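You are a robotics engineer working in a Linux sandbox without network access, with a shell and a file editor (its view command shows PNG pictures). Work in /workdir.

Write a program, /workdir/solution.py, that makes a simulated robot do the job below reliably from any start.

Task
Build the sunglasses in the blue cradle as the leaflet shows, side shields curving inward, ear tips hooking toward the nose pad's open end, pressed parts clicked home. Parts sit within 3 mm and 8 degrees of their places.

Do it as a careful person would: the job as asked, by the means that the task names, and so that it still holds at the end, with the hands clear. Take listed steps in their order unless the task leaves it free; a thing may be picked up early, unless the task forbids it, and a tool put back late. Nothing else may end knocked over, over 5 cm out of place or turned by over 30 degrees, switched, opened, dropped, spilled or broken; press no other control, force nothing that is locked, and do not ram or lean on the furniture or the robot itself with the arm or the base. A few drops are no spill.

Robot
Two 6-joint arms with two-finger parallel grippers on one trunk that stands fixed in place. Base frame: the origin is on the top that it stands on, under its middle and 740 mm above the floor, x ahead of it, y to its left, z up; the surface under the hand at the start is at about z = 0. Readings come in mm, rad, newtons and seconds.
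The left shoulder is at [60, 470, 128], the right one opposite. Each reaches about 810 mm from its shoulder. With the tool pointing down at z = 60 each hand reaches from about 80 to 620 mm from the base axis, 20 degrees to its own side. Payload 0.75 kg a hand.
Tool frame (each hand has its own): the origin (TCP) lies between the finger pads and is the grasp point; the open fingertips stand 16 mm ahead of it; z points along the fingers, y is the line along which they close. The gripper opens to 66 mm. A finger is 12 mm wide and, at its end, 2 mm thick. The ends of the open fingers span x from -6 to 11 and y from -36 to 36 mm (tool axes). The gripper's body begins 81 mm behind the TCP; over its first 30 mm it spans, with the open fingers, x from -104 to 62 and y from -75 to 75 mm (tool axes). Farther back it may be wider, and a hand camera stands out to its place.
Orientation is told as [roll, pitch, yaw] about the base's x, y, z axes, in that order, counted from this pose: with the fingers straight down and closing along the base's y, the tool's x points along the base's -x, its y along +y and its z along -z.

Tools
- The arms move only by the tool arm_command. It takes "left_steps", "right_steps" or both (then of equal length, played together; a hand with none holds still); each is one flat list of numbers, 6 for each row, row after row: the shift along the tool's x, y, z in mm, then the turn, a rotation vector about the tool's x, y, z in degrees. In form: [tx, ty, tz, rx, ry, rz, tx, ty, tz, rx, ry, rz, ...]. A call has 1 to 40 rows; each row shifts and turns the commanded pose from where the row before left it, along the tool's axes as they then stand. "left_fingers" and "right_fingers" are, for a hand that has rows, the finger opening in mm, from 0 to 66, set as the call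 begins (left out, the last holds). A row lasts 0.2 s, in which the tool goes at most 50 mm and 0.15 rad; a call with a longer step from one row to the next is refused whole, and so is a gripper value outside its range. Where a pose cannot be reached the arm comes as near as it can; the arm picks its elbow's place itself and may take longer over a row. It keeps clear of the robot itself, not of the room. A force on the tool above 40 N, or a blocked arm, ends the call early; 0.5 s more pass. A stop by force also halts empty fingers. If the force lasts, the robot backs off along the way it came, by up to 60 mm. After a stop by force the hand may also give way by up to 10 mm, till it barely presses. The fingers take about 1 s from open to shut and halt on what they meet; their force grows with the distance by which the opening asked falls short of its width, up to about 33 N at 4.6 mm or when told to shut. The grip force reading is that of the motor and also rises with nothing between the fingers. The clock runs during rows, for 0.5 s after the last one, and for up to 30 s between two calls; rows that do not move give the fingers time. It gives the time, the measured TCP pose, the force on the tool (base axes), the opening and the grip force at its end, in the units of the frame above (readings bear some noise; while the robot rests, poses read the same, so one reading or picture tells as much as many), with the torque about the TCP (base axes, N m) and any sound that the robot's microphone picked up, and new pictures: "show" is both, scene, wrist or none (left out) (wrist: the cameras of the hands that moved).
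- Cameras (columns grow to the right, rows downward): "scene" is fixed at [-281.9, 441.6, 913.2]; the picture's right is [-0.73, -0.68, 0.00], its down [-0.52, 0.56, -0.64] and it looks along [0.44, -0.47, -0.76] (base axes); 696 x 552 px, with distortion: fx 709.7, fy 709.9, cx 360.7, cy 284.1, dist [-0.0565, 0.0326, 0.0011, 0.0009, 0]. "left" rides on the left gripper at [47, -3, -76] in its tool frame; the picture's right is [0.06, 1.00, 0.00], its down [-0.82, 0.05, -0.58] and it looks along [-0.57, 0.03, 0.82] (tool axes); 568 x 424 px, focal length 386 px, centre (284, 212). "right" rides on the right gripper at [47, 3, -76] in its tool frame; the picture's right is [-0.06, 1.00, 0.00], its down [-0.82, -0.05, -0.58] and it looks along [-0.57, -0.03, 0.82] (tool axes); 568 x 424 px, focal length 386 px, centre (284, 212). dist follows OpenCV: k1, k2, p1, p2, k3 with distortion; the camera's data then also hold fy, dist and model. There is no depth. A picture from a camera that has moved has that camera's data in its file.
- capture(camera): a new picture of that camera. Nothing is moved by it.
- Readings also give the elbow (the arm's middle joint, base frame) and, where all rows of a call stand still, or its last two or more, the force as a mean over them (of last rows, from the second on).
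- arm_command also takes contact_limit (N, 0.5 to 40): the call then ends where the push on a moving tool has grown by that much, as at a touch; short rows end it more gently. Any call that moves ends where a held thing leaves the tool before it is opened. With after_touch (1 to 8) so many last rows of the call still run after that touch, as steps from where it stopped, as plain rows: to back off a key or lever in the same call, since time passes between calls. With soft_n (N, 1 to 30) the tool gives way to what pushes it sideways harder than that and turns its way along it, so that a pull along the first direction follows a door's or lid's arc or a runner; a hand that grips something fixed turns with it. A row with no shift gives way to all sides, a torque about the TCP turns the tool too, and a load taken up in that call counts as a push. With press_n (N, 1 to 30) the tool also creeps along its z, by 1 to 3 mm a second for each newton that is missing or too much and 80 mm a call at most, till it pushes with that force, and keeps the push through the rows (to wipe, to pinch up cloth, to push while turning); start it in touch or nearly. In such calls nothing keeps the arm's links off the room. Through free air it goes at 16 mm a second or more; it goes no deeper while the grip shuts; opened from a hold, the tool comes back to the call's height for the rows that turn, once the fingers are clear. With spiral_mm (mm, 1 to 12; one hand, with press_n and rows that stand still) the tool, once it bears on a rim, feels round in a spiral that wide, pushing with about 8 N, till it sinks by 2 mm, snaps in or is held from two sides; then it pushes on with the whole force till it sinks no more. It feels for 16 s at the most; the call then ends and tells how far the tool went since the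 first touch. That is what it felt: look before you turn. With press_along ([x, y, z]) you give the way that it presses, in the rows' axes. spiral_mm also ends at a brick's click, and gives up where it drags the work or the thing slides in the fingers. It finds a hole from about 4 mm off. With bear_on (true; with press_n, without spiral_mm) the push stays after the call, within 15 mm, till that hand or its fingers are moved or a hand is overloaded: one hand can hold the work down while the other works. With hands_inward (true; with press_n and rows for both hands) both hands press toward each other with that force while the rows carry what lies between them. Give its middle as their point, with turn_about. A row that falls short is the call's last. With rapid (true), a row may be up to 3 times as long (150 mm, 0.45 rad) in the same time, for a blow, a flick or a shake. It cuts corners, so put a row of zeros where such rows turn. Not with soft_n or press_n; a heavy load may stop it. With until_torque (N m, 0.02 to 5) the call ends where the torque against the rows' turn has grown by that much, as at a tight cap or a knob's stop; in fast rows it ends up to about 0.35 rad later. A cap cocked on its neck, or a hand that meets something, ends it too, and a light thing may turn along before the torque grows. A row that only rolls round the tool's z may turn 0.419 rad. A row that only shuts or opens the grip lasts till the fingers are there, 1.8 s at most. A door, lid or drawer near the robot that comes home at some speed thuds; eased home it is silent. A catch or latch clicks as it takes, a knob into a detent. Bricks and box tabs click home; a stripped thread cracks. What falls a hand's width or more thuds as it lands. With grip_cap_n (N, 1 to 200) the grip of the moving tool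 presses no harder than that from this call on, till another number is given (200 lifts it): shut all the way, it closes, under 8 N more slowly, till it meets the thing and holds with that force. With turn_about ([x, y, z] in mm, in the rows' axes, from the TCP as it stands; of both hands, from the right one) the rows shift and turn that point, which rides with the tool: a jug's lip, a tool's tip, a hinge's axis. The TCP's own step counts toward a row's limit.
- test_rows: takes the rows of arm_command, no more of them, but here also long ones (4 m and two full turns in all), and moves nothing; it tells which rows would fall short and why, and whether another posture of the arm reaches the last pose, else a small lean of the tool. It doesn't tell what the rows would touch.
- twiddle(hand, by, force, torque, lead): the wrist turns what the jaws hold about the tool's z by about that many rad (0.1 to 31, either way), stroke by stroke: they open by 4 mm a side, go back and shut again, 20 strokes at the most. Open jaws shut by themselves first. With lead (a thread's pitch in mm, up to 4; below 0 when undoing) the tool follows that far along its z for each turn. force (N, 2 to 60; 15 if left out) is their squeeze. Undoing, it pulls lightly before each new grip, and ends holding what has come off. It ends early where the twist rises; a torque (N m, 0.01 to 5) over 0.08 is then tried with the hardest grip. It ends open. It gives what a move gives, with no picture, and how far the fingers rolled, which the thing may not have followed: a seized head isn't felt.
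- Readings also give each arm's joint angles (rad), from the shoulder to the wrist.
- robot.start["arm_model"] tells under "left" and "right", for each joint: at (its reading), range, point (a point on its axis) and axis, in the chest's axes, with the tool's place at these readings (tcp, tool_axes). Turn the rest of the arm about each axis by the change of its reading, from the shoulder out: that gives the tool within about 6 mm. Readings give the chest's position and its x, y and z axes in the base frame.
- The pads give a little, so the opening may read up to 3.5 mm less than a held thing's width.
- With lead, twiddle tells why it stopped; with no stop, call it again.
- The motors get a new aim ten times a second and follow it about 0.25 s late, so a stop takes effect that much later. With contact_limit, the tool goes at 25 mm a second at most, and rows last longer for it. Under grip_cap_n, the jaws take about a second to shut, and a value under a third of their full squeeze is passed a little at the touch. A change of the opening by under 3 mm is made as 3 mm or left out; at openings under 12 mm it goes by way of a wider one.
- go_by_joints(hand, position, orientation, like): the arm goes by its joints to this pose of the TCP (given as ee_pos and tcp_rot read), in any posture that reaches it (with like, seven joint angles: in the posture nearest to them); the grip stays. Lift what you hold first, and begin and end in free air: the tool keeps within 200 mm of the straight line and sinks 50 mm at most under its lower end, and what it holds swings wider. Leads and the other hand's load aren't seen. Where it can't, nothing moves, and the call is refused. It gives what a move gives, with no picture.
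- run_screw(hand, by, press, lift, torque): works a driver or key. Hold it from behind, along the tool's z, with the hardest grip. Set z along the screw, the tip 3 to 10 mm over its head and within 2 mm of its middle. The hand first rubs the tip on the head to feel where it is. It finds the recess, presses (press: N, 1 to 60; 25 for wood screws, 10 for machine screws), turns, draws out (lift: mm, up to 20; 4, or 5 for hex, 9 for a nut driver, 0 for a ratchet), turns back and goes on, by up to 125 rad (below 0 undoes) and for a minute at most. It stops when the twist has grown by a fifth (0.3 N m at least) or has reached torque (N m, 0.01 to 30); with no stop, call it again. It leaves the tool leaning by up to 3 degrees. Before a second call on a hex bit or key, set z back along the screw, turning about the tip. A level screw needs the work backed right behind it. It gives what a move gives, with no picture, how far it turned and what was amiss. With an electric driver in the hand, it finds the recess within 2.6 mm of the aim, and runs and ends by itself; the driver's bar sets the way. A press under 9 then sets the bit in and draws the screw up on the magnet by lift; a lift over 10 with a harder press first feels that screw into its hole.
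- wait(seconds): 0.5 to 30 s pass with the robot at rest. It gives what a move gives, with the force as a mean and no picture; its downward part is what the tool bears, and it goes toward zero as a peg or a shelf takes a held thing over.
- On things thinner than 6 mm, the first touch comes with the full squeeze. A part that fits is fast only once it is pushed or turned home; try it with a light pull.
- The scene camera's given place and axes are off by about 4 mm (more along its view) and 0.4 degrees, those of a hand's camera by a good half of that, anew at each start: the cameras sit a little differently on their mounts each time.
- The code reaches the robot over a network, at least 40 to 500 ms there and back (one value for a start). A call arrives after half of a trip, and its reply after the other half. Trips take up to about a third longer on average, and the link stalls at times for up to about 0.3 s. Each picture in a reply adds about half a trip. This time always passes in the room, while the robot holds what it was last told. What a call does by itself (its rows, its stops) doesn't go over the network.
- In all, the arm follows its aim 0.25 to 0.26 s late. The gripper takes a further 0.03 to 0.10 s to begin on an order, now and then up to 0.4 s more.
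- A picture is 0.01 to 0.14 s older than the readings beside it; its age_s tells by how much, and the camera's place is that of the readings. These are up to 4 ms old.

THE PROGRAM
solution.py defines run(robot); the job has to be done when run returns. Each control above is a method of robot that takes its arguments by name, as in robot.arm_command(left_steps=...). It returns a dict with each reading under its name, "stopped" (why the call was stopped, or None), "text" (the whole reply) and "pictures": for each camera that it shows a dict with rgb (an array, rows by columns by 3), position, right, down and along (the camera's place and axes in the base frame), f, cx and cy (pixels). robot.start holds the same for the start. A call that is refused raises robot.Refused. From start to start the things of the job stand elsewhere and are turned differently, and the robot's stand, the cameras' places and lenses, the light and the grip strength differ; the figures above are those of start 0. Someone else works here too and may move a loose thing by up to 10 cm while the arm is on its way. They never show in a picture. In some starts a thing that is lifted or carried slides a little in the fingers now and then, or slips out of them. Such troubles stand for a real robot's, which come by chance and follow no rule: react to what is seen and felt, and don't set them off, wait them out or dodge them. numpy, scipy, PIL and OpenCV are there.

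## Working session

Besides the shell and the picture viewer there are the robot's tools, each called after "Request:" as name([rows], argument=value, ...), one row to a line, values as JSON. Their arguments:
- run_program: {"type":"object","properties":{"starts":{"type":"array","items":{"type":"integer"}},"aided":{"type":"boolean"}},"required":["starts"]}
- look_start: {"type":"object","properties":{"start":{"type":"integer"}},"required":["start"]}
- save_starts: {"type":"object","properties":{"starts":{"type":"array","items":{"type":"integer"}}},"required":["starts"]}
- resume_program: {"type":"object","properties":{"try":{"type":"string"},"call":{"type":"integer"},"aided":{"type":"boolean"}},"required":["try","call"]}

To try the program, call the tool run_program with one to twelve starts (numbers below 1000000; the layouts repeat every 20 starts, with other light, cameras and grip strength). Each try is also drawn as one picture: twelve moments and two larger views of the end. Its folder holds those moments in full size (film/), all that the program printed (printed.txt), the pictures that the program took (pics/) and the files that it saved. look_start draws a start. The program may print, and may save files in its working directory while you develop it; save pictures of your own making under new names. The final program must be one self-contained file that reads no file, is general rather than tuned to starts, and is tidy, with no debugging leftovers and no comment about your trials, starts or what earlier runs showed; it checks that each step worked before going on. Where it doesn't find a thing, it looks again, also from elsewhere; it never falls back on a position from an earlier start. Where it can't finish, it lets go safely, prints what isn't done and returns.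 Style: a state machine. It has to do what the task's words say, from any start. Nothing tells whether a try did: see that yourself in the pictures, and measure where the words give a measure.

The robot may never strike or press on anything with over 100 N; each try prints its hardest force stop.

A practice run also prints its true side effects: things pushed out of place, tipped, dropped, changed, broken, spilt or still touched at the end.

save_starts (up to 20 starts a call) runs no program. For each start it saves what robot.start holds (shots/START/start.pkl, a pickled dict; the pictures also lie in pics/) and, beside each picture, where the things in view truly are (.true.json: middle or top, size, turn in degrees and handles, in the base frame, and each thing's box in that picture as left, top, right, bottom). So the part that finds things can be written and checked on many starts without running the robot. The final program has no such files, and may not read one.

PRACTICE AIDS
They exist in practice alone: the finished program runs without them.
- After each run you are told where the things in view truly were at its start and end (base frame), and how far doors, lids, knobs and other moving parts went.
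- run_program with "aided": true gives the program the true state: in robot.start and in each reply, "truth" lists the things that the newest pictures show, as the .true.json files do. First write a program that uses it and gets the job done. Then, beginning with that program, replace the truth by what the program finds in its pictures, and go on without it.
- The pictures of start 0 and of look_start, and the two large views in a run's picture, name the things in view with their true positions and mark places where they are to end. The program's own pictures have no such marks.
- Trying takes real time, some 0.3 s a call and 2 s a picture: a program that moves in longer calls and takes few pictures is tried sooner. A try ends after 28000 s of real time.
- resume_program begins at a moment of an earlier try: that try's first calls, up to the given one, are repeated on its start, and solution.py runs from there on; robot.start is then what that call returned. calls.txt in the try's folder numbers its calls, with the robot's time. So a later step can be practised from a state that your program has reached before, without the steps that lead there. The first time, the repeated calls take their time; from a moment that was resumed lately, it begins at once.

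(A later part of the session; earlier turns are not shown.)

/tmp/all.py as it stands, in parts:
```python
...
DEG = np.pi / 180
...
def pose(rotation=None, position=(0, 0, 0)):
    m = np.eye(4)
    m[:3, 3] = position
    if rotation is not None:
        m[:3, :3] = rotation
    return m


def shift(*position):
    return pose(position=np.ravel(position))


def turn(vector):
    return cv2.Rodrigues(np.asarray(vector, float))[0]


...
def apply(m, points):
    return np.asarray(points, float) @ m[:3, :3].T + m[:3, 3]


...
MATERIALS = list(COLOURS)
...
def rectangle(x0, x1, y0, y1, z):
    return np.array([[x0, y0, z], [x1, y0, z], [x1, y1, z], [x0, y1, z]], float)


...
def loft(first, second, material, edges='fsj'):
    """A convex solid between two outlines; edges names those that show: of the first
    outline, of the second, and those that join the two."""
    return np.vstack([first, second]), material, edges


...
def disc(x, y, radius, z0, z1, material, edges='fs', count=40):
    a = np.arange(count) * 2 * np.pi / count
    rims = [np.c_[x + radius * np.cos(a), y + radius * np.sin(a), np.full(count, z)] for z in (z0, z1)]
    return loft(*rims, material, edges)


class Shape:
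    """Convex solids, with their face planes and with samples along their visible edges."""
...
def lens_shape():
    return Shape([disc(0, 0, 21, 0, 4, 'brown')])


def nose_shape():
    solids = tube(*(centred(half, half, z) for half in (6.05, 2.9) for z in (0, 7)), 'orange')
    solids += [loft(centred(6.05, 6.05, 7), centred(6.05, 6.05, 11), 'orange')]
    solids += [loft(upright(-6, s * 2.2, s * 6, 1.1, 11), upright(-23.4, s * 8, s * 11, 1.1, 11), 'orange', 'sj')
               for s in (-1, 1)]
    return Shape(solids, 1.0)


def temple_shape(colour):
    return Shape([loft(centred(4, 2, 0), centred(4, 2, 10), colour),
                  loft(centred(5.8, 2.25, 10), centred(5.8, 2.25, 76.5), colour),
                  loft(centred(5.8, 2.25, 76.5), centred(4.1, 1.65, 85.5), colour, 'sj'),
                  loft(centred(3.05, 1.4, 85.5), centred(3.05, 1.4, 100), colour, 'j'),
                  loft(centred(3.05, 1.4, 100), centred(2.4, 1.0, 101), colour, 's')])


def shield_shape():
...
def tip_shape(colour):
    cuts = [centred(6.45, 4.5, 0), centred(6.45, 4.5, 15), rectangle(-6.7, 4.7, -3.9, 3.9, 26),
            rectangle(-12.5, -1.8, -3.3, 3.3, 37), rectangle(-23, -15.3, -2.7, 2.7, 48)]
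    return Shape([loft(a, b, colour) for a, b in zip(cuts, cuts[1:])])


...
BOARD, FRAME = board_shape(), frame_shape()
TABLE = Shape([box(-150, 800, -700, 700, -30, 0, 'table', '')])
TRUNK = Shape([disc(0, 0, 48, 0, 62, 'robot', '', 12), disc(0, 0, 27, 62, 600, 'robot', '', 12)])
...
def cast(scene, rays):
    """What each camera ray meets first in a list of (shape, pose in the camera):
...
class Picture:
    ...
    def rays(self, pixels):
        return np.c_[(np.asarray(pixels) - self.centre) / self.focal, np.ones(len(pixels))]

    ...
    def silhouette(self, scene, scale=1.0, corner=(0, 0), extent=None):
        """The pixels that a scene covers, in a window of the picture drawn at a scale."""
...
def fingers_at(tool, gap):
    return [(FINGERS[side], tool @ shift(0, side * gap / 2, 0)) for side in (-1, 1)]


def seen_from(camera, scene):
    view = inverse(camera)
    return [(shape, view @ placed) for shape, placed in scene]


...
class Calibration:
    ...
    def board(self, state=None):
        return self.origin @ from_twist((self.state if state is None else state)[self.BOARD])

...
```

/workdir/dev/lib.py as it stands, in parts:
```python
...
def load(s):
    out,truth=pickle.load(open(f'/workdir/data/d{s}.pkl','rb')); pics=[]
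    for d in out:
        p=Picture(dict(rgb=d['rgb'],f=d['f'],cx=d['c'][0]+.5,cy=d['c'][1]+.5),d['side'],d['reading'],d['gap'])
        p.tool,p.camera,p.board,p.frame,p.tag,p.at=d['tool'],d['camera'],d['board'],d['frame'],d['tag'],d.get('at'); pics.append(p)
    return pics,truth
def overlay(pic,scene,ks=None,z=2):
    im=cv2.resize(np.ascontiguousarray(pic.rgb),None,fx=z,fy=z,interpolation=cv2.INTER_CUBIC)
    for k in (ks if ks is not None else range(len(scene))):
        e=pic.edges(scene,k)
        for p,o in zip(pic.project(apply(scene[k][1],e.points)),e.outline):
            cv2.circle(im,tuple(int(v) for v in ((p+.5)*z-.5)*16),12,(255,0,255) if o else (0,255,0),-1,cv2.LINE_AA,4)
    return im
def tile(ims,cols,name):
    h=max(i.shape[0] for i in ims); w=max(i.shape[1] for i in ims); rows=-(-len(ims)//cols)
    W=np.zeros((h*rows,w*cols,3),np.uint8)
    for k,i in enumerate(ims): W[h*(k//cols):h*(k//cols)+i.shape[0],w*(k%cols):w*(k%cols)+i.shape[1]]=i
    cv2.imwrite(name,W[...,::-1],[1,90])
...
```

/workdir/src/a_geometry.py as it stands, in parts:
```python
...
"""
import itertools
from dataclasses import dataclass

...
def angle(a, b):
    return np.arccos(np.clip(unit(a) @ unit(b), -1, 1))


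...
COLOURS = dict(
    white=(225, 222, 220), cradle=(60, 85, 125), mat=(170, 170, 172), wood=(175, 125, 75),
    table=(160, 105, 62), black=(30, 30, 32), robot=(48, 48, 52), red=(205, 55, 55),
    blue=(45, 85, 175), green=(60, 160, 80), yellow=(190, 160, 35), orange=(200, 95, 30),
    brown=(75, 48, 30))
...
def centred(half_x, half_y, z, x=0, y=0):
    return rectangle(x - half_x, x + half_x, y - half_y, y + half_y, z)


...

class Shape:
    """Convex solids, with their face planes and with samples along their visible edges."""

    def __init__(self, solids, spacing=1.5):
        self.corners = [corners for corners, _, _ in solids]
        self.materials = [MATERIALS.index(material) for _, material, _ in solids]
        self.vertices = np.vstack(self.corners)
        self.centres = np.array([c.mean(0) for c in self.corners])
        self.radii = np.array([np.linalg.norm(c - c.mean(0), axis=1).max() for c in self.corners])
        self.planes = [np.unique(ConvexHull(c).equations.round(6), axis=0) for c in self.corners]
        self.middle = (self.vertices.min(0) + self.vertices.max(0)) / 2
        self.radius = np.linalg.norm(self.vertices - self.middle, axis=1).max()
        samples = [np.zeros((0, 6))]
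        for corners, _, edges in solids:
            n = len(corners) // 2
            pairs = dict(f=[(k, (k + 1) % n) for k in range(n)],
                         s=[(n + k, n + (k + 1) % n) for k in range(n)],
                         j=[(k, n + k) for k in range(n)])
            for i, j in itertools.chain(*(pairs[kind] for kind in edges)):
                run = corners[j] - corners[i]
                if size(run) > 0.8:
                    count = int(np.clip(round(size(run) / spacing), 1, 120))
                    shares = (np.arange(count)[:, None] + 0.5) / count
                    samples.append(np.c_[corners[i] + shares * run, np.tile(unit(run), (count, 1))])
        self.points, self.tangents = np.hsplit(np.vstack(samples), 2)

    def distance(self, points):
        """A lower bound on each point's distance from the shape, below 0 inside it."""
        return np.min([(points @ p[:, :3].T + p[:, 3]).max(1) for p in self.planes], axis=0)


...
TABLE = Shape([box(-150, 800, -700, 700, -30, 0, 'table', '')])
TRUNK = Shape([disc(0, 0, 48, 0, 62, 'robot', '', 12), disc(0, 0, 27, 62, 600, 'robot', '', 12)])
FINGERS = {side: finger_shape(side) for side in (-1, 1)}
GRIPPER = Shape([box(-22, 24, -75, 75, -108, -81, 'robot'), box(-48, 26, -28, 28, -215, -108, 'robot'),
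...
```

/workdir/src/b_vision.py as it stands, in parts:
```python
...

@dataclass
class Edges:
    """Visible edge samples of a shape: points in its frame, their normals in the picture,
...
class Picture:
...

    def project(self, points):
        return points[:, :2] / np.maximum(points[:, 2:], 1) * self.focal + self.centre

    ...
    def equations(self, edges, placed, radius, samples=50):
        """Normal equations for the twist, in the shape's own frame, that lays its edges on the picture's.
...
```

View /tmp/a.jpg

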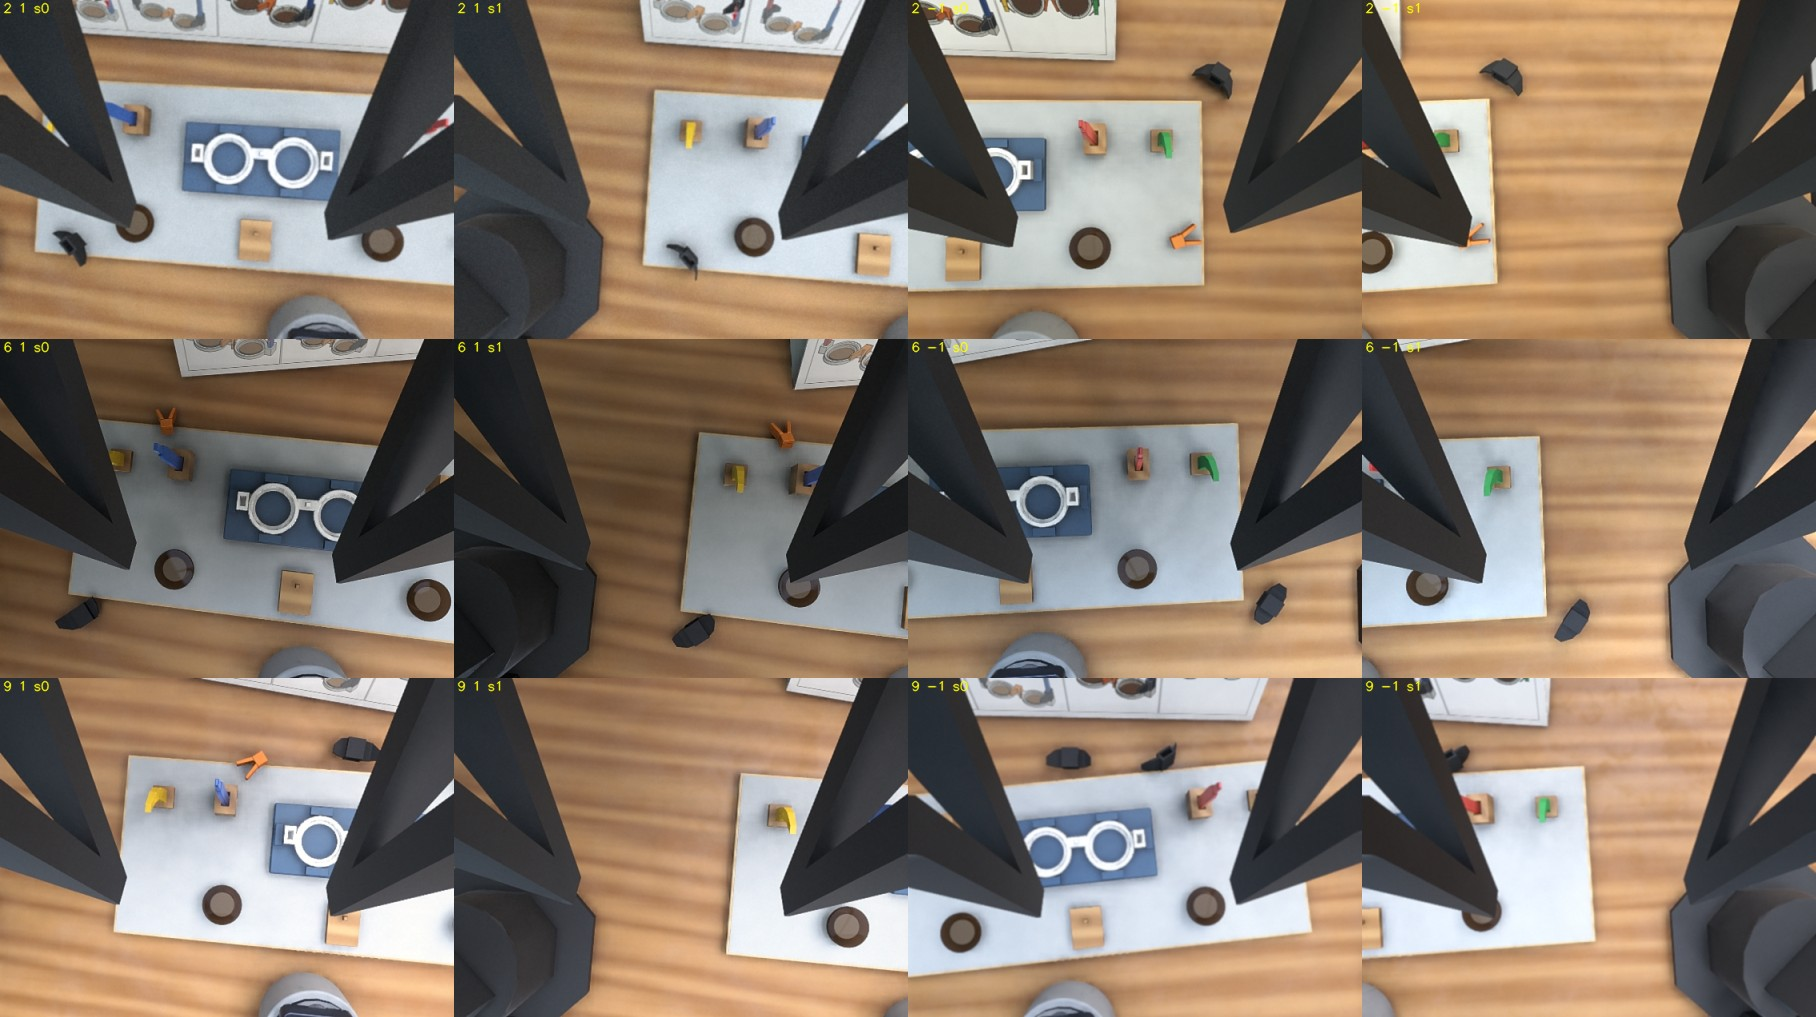

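View /tmp/b.jpg

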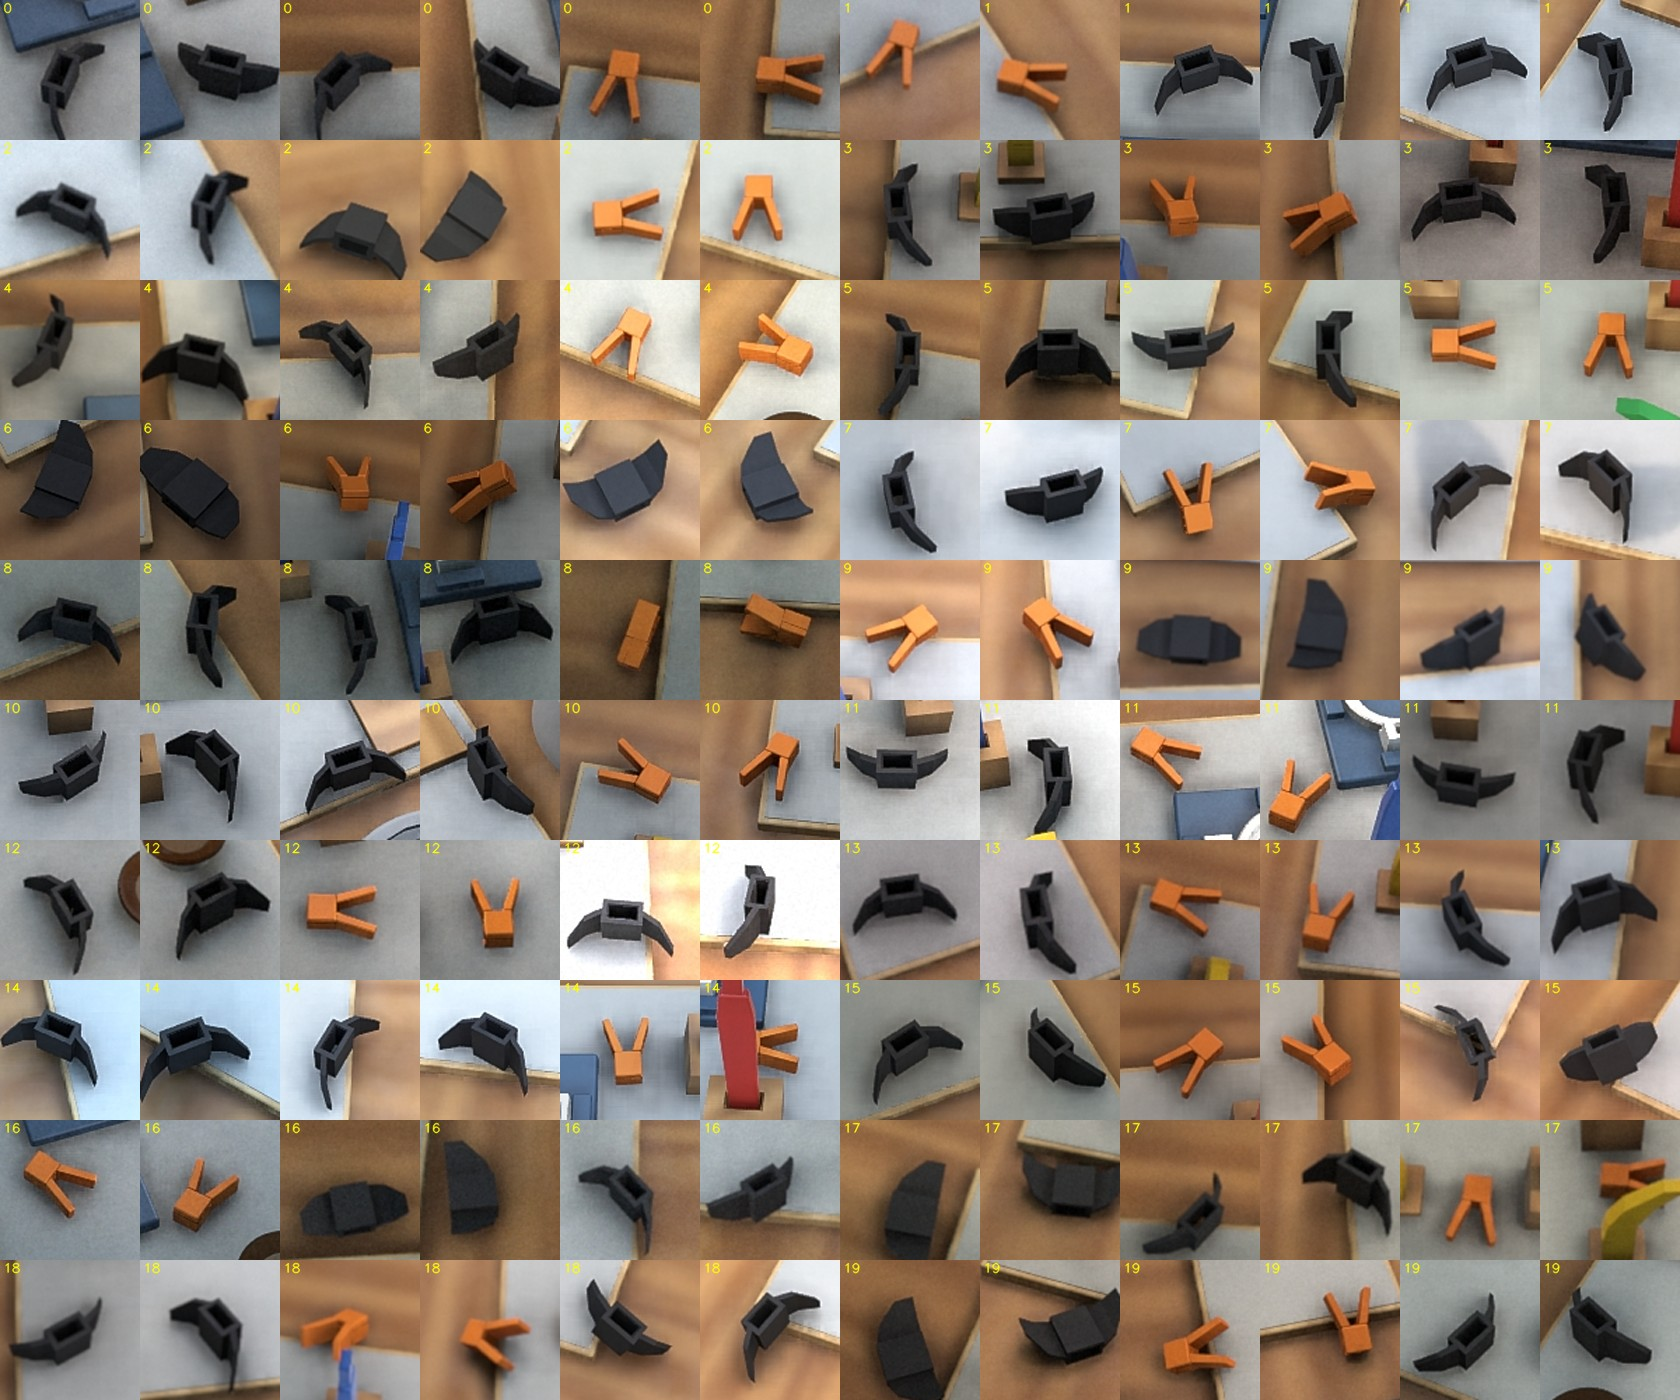

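```bash
cd /workdir; cat > dev/col.py <<'E'
exec(open('/workdir/dev/lib.py').read())
rng=np.random.default_rng(0); rows=[]
for s in range(20):
    pics,truth=load(s)
    y0=[t for t in truth if 'lens' in t['name']]; y0=np.mean([t['centre'][1] for t in y0])
    for p in pics:
        B=p.board; sc=[(BOARD,B),(FRAME,p.frame),(TABLE,np.eye(4)),(TRUNK,np.eye(4)),*fingers_at(p.tool,p.gap)]
        for sd,(c1,c2) in ((1,('blue','yellow')),(-1,('red','green'))):
            sc+=[(lens_shape(),B@shift(-75,130*sd,21)),(temple_shape(c1),B@shift(35,135*sd,9)),(tip_shape(c2),B@shift(35,205*sd,15))]
        for t in truth:
            sh=shield_shape() if 'shield' in t['name'] else nose_shape() if 'nose' in t['name'] else None
            if sh and t['tilt']<5: sc.append((sh,B@shift(-195,-y0,0)@pose(turn((t['yaw']+90)*DEG*Z),t['centre'])@shift(-sh.middle)))
        u,v=np.meshgrid(np.arange(0,568,2),np.arange(0,424,2)); px=np.c_[u.ravel(),v.ravel()]
        r=p.rays(px); d,b,m,n=cast(seen_from(p.camera,sc),r); W=apply(p.camera,r*d[:,None])
        m[(W[:,0]>315)|(np.abs(W[:,1])>340)|(W[:,0]<0)]=-1
        m=m.reshape(u.shape); rgb=p.rgb[::2,::2]
        row={}
        for k,name in enumerate(MATERIALS):
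            mk=cv2.erode((m==k).astype(np.uint8),np.ones((3,3),np.uint8))>0
            if mk.sum()>5: x=rgb[mk]; row[name]=x[rng.permutation(len(x))[:300]]
        rows.append((s,p.side,p.tag,row))
pickle.dump(rows,open('/workdir/data/col.pkl','wb'))
E
time python3 dev/col.py; python3 - <<'E'
exec(open('/workdir/dev/lib.py').read())
rows=pickle.load(open('/workdir/data/col.pkl','rb'))
def F(x): 
    l=np.log(x.astype(float)+6); return np.c_[l[:,0]-l[:,1],l[:,1]-l[:,2],l.mean(1)]
for wb in (0,1):
  print('wb',wb)
  for name in MATERIALS:
    X_=[];M_=[]
    for s,side,tag,row in rows:
        if name in row and 'mat' in row:
            f=F(row[name])
            if wb: f=f-np.median(F(row['mat']),0)
            X_.append(f); M_.append(np.median(f,0))
    X_=np.vstack(X_); M_=np.array(M_)
    print(f'{name:7s}',*(np.percentile(X_[:,k],[2,10,50,90,98]) for k in range(3)),'pic sd',M_.std(0))
E
```

```text
wb 0
white   [-0.1  -0.05  0.    0.03  0.06] [-0.07 -0.03  0.    0.06  0.08] [4.37 4.82 5.38 5.56 5.56] pic sd [0.03 0.03 0.18]
cradle  [-0.35 -0.3  -0.21 -0.14 -0.11] [-0.32 -0.28 -0.21 -0.15 -0.12] [3.79 4.19 4.59 4.9  5.06] pic sd [0.05 0.04 0.22]
mat     [-0.12 -0.06 -0.02  0.03  0.06] [-0.08 -0.05  0.    0.05  0.09] [4.69 4.91 5.21 5.47 5.56] pic sd [0.03 0.04 0.18]
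wood    [0.09 0.16 0.23 0.29 0.35] [0.16 0.23 0.32 0.41 0.48] [3.88 4.2  4.77 5.16 5.33] pic sd [0.04 0.06 0.28]
table   [0.09 0.21 0.28 0.34 0.38] [0.18 0.26 0.34 0.42 0.47] [4.21 4.47 4.8  5.1  5.28] pic sd [0.05 0.05 0.21]
black   [-0.21 -0.11 -0.02  0.07  0.15] [-0.2  -0.13 -0.04  0.05  0.15] [2.15 2.79 3.6  4.19 4.43] pic sd [0.05 0.05 0.3 ]
robot   [-0.17 -0.1   0.    0.09  0.22] [-0.14 -0.09 -0.01  0.08  0.25] [3.25 3.49 3.88 4.42 5.08] pic sd [0.04 0.04 0.25]
red     [0.   0.44 0.93 1.15 1.23] [-0.05 -0.01  0.11  0.24  0.34] [3.92 4.1  4.53 4.94 5.36] pic sd [0.22 0.08 0.26]
blue    [-0.57 -0.48 -0.33 -0.08  0.19] [-0.64 -0.59 -0.5  -0.32  0.05] [3.86 4.03 4.37 4.79 5.13] pic sd [0.13 0.08 0.26]
green   [-0.89 -0.83 -0.74 -0.61 -0.45] [0.38 0.45 0.56 0.66 0.69] [3.89 4.15 4.55 4.91 5.12] pic sd [0.06 0.06 0.3 ]
yellow  [0.06 0.13 0.19 0.24 0.26] [0.69 0.92 1.15 1.34 1.56] [3.85 4.07 4.47 4.89 5.13] pic sd [0.04 0.09 0.25]
orange  [0.28 0.41 0.55 0.67 0.8 ] [0.43 0.52 0.69 0.91 1.33] [3.45 3.84 4.67 5.06 5.2 ] pic sd [0.07 0.09 0.31]
brown   [0.04 0.09 0.2  0.34 0.41] [-0.01  0.07  0.2   0.39  0.48] [3.52 3.75 4.29 4.73 4.93] pic sd [0.07 0.08 0.22]
wb 1
white   [-0.06 -0.01  0.02  0.04  0.05] [-0.05 -0.02  0.01  0.04  0.05] [-0.75 -0.36  0.15  0.38  0.51] pic sd [0.02 0.02 0.15]
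cradle  [-0.31 -0.27 -0.19 -0.14 -0.1 ] [-0.28 -0.26 -0.21 -0.17 -0.14] [-1.34 -0.91 -0.6  -0.4  -0.27] pic sd [0.04 0.02 0.12]
mat     [-0.03 -0.01  0.    0.02  0.05] [-0.03 -0.01  0.    0.02  0.06] [-0.38 -0.18  0.    0.1   0.2 ] pic sd [0. 0. 0.]
wood    [0.14 0.2  0.25 0.3  0.34] [0.19 0.25 0.32 0.39 0.46] [-1.22 -0.96 -0.43 -0.14 -0.01] pic sd [0.03 0.04 0.21]
table   [0.11 0.26 0.3  0.34 0.36] [0.22 0.28 0.34 0.39 0.43] [-0.84 -0.62 -0.42 -0.25 -0.1 ] pic sd [0.03 0.02 0.07]
black   [-0.15 -0.07  0.    0.07  0.16] [-0.18 -0.1  -0.04  0.03  0.11] [-3.02 -2.35 -1.61 -1.05 -0.88] pic sd [0.02 0.02 0.23]
robot   [-0.12 -0.07  0.01  0.09  0.24] [-0.12 -0.07 -0.01  0.06  0.25] [-1.9  -1.66 -1.36 -0.77 -0.25] pic sd [0.02 0.02 0.2 ]
red     [0.01 0.48 0.95 1.15 1.22] [-0.01  0.01  0.11  0.22  0.32] [-1.3  -0.99 -0.81 -0.34  0.04] pic sd [0.21 0.06 0.2 ]
blue    [-0.53 -0.44 -0.32 -0.07  0.21] [-0.61 -0.57 -0.51 -0.33  0.05] [-1.28 -1.07 -0.84 -0.38 -0.1 ] pic sd [0.12 0.08 0.23]
green   [-0.84 -0.8  -0.73 -0.62 -0.44] [0.4  0.48 0.55 0.64 0.68] [-1.25 -1.08 -0.77 -0.45 -0.34] pic sd [0.04 0.04 0.22]
yellow  [0.13 0.16 0.2  0.24 0.27] [0.69 0.92 1.15 1.32 1.55] [-1.24 -1.04 -0.71 -0.32 -0.19] pic sd [0.02 0.08 0.2 ]
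orange  [0.28 0.43 0.56 0.68 0.83] [0.39 0.54 0.68 0.9  1.33] [-1.74 -1.32 -0.49 -0.27 -0.17] pic sd [0.07 0.08 0.26]
brown   [0.1  0.13 0.21 0.35 0.4 ] [0.01 0.09 0.19 0.38 0.46] [-1.58 -1.42 -0.96 -0.52 -0.36] pic sd [0.05 0.07 0.2 ]
real	0m26.064s
user	0m50.099s
sys	0m1.061s
```

```bash
cd /workdir; python3 - <<'E'
exec(open('/workdir/dev/lib.py').read())
LEAF=Shape([loft(rectangle(-96,96,-210,210,0),rectangle(37,39,-210,210,265),'white')],6)
BASE=Shape([disc(0,0,105,0,15,'robot','fs',8),disc(0,0,70,15,128,'robot','fs',8)],5)
TR=Shape([disc(0, 0, 48, 0, 62, 'robot', 'fs', 12), disc(0, 0, 27, 62, 600, 'robot', 'fsj', 12)],5)
ims=[]
for s,ks in ((2,(1,3,2)),(9,(4,5,1))):
    pics,truth=load(s); t=[t for t in truth if 'leaflet' in t['name']][0]
    y0=np.mean([t['centre'][1] for t in truth if 'lens' in t['name']])
    sv=[p for p in pics if p.tag in('s0','s1')]
    for p in (sv[1],sv[3],sv[2]):
        W=p.board@shift(-195,-y0,0)
        sc=[(LEAF,W@pose(turn((t['yaw']+90)*DEG*Z),[*t['centre'][:2],0])),(BASE,W@shift(60,470,0)),(BASE,W@shift(60,-470,0)),(TR,W),(BOARD,p.board)]
        im=overlay(p,seen_from(p.camera,sc),z=1); m=p.silhouette(seen_from(p.camera,fingers_at(p.tool,p.gap)))
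        cv2.drawContours(im,cv2.findContours(m.astype(np.uint8),cv2.RETR_LIST,cv2.CHAIN_APPROX_NONE)[0],-1,(0,255,255),1)
        ims.append(im[::-1,::-1])
tile(ims,3,'/tmp/a.jpg')
import json
from PIL import Image
d=json.load(open('/workdir/shots/0/pics/000_scene.json')); print({k:v for k,v in d.items()})
E
```

```text
{'position': [-281.9, 441.6, 913.2], 'right': [-0.729, -0.6845, 0.0], 'down': [-0.5235, 0.5575, -0.6444], 'along': [0.4411, -0.4697, -0.7647], 'f': 709.7, 'cx': 360.7, 'cy': 284.1, 'fy': 709.9, 'dist': [-0.0565, 0.0326, 0.0011, 0.0009, 0], 'model': 'radial', 'age_s': 0.04}
```

View /tmp/a.jpg

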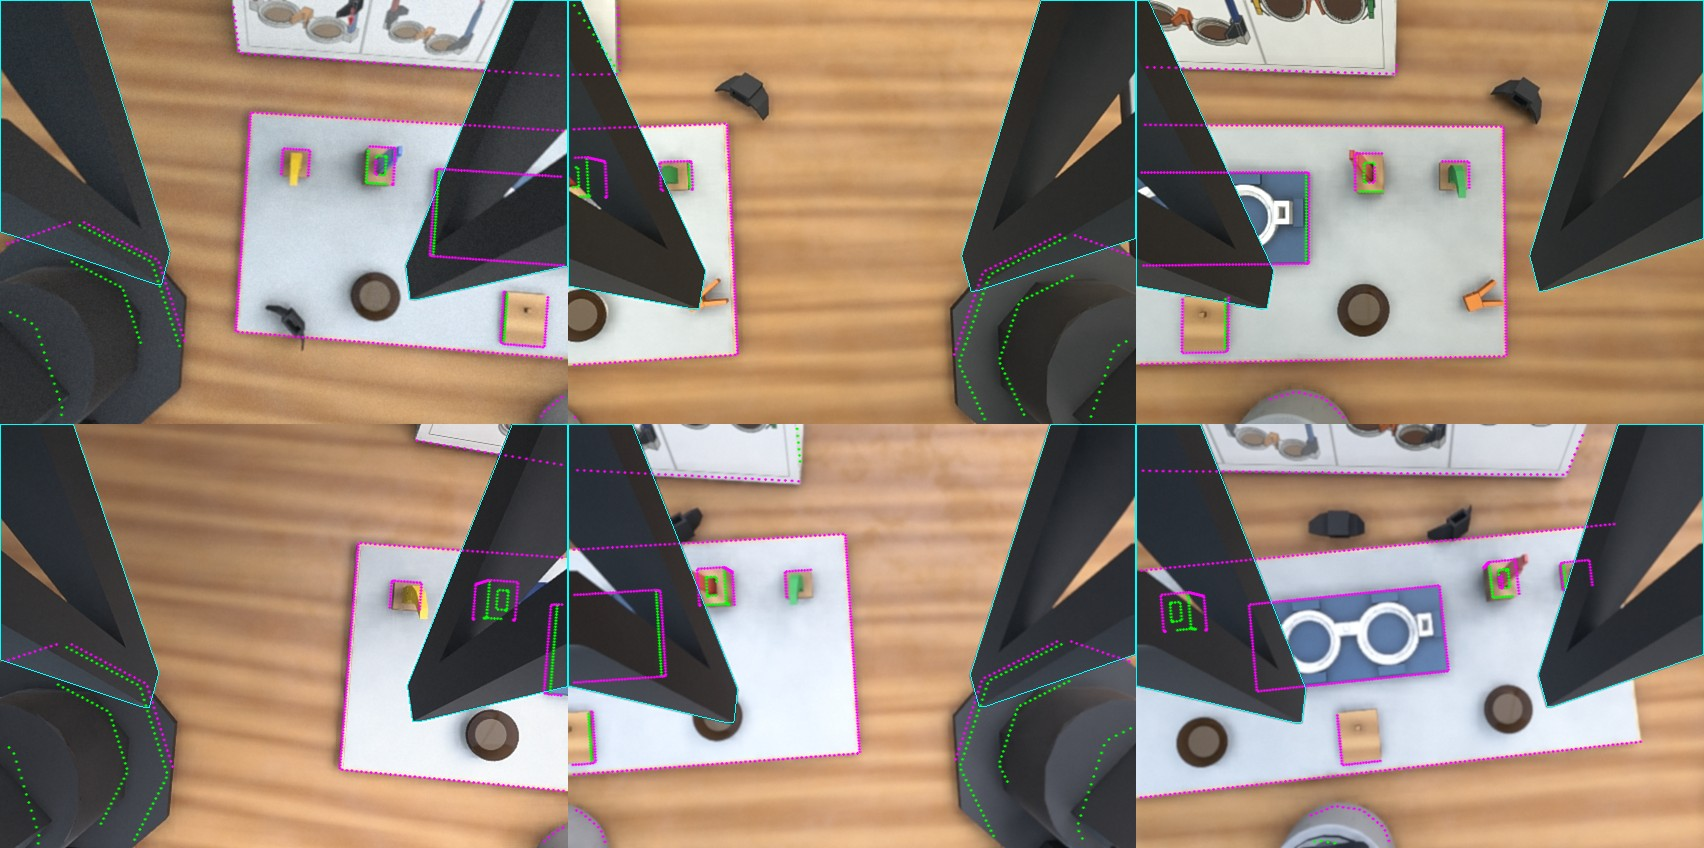

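```bash
cd /workdir; python3 - <<'E'
p='src/a_geometry.py'; s=open(p).read()
s=s.replace("""TRUNK = Shape([disc(0, 0, 48, 0, 62, 'robot', '', 12), disc(0, 0, 27, 62, 600, 'robot', '', 12)])
""","""LEAFLET = Shape([loft(centred(96, 210, 0), centred(1, 210, 265, x=38), 'white')], 6.0)
STANDS = Shape([disc(0, 0, 54, 0, 62, 'robot', '', 12), disc(0, 0, 29, 62, 700, 'robot', '', 12),
                *(disc(60, y, radius, 0, top, 'robot', '', 16)
                  for y in (-470, 470) for radius, top in ((114, 18), (76, 170)))])
""")
s=s.replace("""        self.planes = [np.unique(ConvexHull(c).equations.round(6), axis=0) for c in self.corners]
""","""        self.planes = [faces(c) for c in self.corners]
""")
s=s.replace("""class Shape:
""","""def faces(points):
    \"\"\"The planes of a convex hull, as rows of outward normal and offset.\"\"\"
    return np.unique(ConvexHull(points).equations.round(5), axis=0)


class Shape:
""")
s=s.replace("""    def distance(self, points):""","""    def resting_faces(self):
        \"\"\"The outward normals of the sides on which the shape lies without tipping.\"\"\"
        weight = np.average(self.centres, axis=0, weights=[ConvexHull(c).volume for c in self.corners])
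        planes, stable = faces(self.vertices), []
        for normal, offset in zip(planes[:, :3], planes[:, 3]):
            height = -(normal @ weight + offset)
            slant = np.sqrt(np.maximum(1 - (planes[:, :3] @ normal) ** 2, 0))
            others = slant > 0.03
            inside = -(planes[others, :3] @ (weight + height * normal) + planes[others, 3]) / slant[others]
            if inside.min() > 0.15 * height and all(angle(normal, known) > 0.2 for known in stable):
                stable.append(normal)
        return stable

    def distance(self, points):""")
open(p,'w').write(s)
p='src/b_vision.py'; s=open(p).read()
s=s.replace("TRUNK","STANDS")
s=s.replace("""@dataclass
class Edges:""","""# Mean and spread of log(red / green), log(green / blue) and log brightness, by material.
TONES = dict(
    mat=((0, 0, -0.1), (0.05, 0.05, 0.33)), cradle=((-0.21, -0.21, -0.6), (0.07, 0.06, 0.33)),
    table=((0.27, 0.33, -0.45), (0.07, 0.08, 0.35)), black=((0, -0.03, -1.6), (0.08, 0.08, 0.4)),
    red=((0.85, 0.11, -0.7), (0.3, 0.1, 0.45)), blue=((-0.35, -0.5, -0.75), (0.17, 0.11, 0.45)),
    green=((-0.68, 0.53, -0.7), (0.18, 0.13, 0.45)), yellow=((0.19, 1.1, -0.7), (0.08, 0.28, 0.45)),
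    orange=((0.56, 0.72, -0.6), (0.11, 0.18, 0.5)), brown=((0.22, 0.22, -1.15), (0.1, 0.13, 0.3)))


@dataclass
class Edges:""")
s=s.replace("""    def project(self, points):""","""    @functools.cached_property
    def misfits(self):
        logs = np.log(cv2.GaussianBlur(self.rgb.astype(np.float32), (0, 0), 0.8) + 6)
        brightness = logs.mean(2) - (np.percentile(logs.mean(2), 85) + 5.25) / 2
        tone = np.dstack([-np.diff(logs, axis=2), np.maximum(brightness, -1.8)])
        return {name: 4 * np.log1p((((tone - np.float32(mean)) / np.float32(spread)) ** 2).sum(2) / 5)
                + np.log(np.prod(spread)) for name, (mean, spread) in TONES.items()}

    def likeness(self, material):
        \"\"\"For each pixel, from -1 where it surely shows something else to 1 where it shows the material.\"\"\"
        rival = np.min([misfit for name, misfit in self.misfits.items() if name != material], axis=0)
        return np.tanh((rival - self.misfits[material]) / 2).astype(np.float32)

    def project(self, points):""")
open(p,'w').write(s)
p='src/a_geometry.py'; s=open(p).read()
s=s.replace("import itertools\n","import functools\nimport itertools\n")
open(p,'w').write(s)
E
python3 - <<'E'
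exec(open('/workdir/dev/lib.py').read())
for n,sh in (('lens',lens_shape()),('nose',nose_shape()),('temple',temple_shape('red')),('shield',shield_shape()),('tip',tip_shape('green'))): print(n,np.array(sh.resting_faces()).tolist().__repr__()[:0],*np.array(sh.resting_faces()))
def seg(p):
    names=list(TONES); k=np.argmin([p.misfits[n] for n in names],0)
    return np.array([COLOURS[n] if n!='orange' else (255,140,0) for n in names],np.uint8)[k]
ims=[]
for s,k in ((0,2),(3,4),(6,0),(6,4),(8,7),(12,9),(9,8),(19,5)):
    p=load(s)[0][k]; ims+=[cv2.resize(x[::-1,::-1],None,fx=.8,fy=.8,interpolation=cv2.INTER_AREA) for x in (p.rgb,seg(p))]
tile(ims,4,'/tmp/a.jpg')
E
```

```text
lens  [ 0.  0. -1.] [-0.  0.  1.]
nose  [-1. -0. -0.] [-0.06  0.   -1.  ] [0. 0. 1.] [ 0.17 -0.99  0.  ] [ 0.17  0.99 -0.  ] [ 1. -0. -0.]
temple  [-1. -0.  0.] [ 0. -1.  0.] [ 0.    1.   -0.02] [1. 0. 0.]
shield  [-0. -1. -0.] [ 0.  0. -1.] [ 0. -0.  1.] [0.   0.89 0.46]
tip  [-0.95 -0.   -0.33] [-0.   -1.    0.05] [-0. -0. -1.] [-0.    1.    0.05] [ 0.99 -0.    0.16]
```

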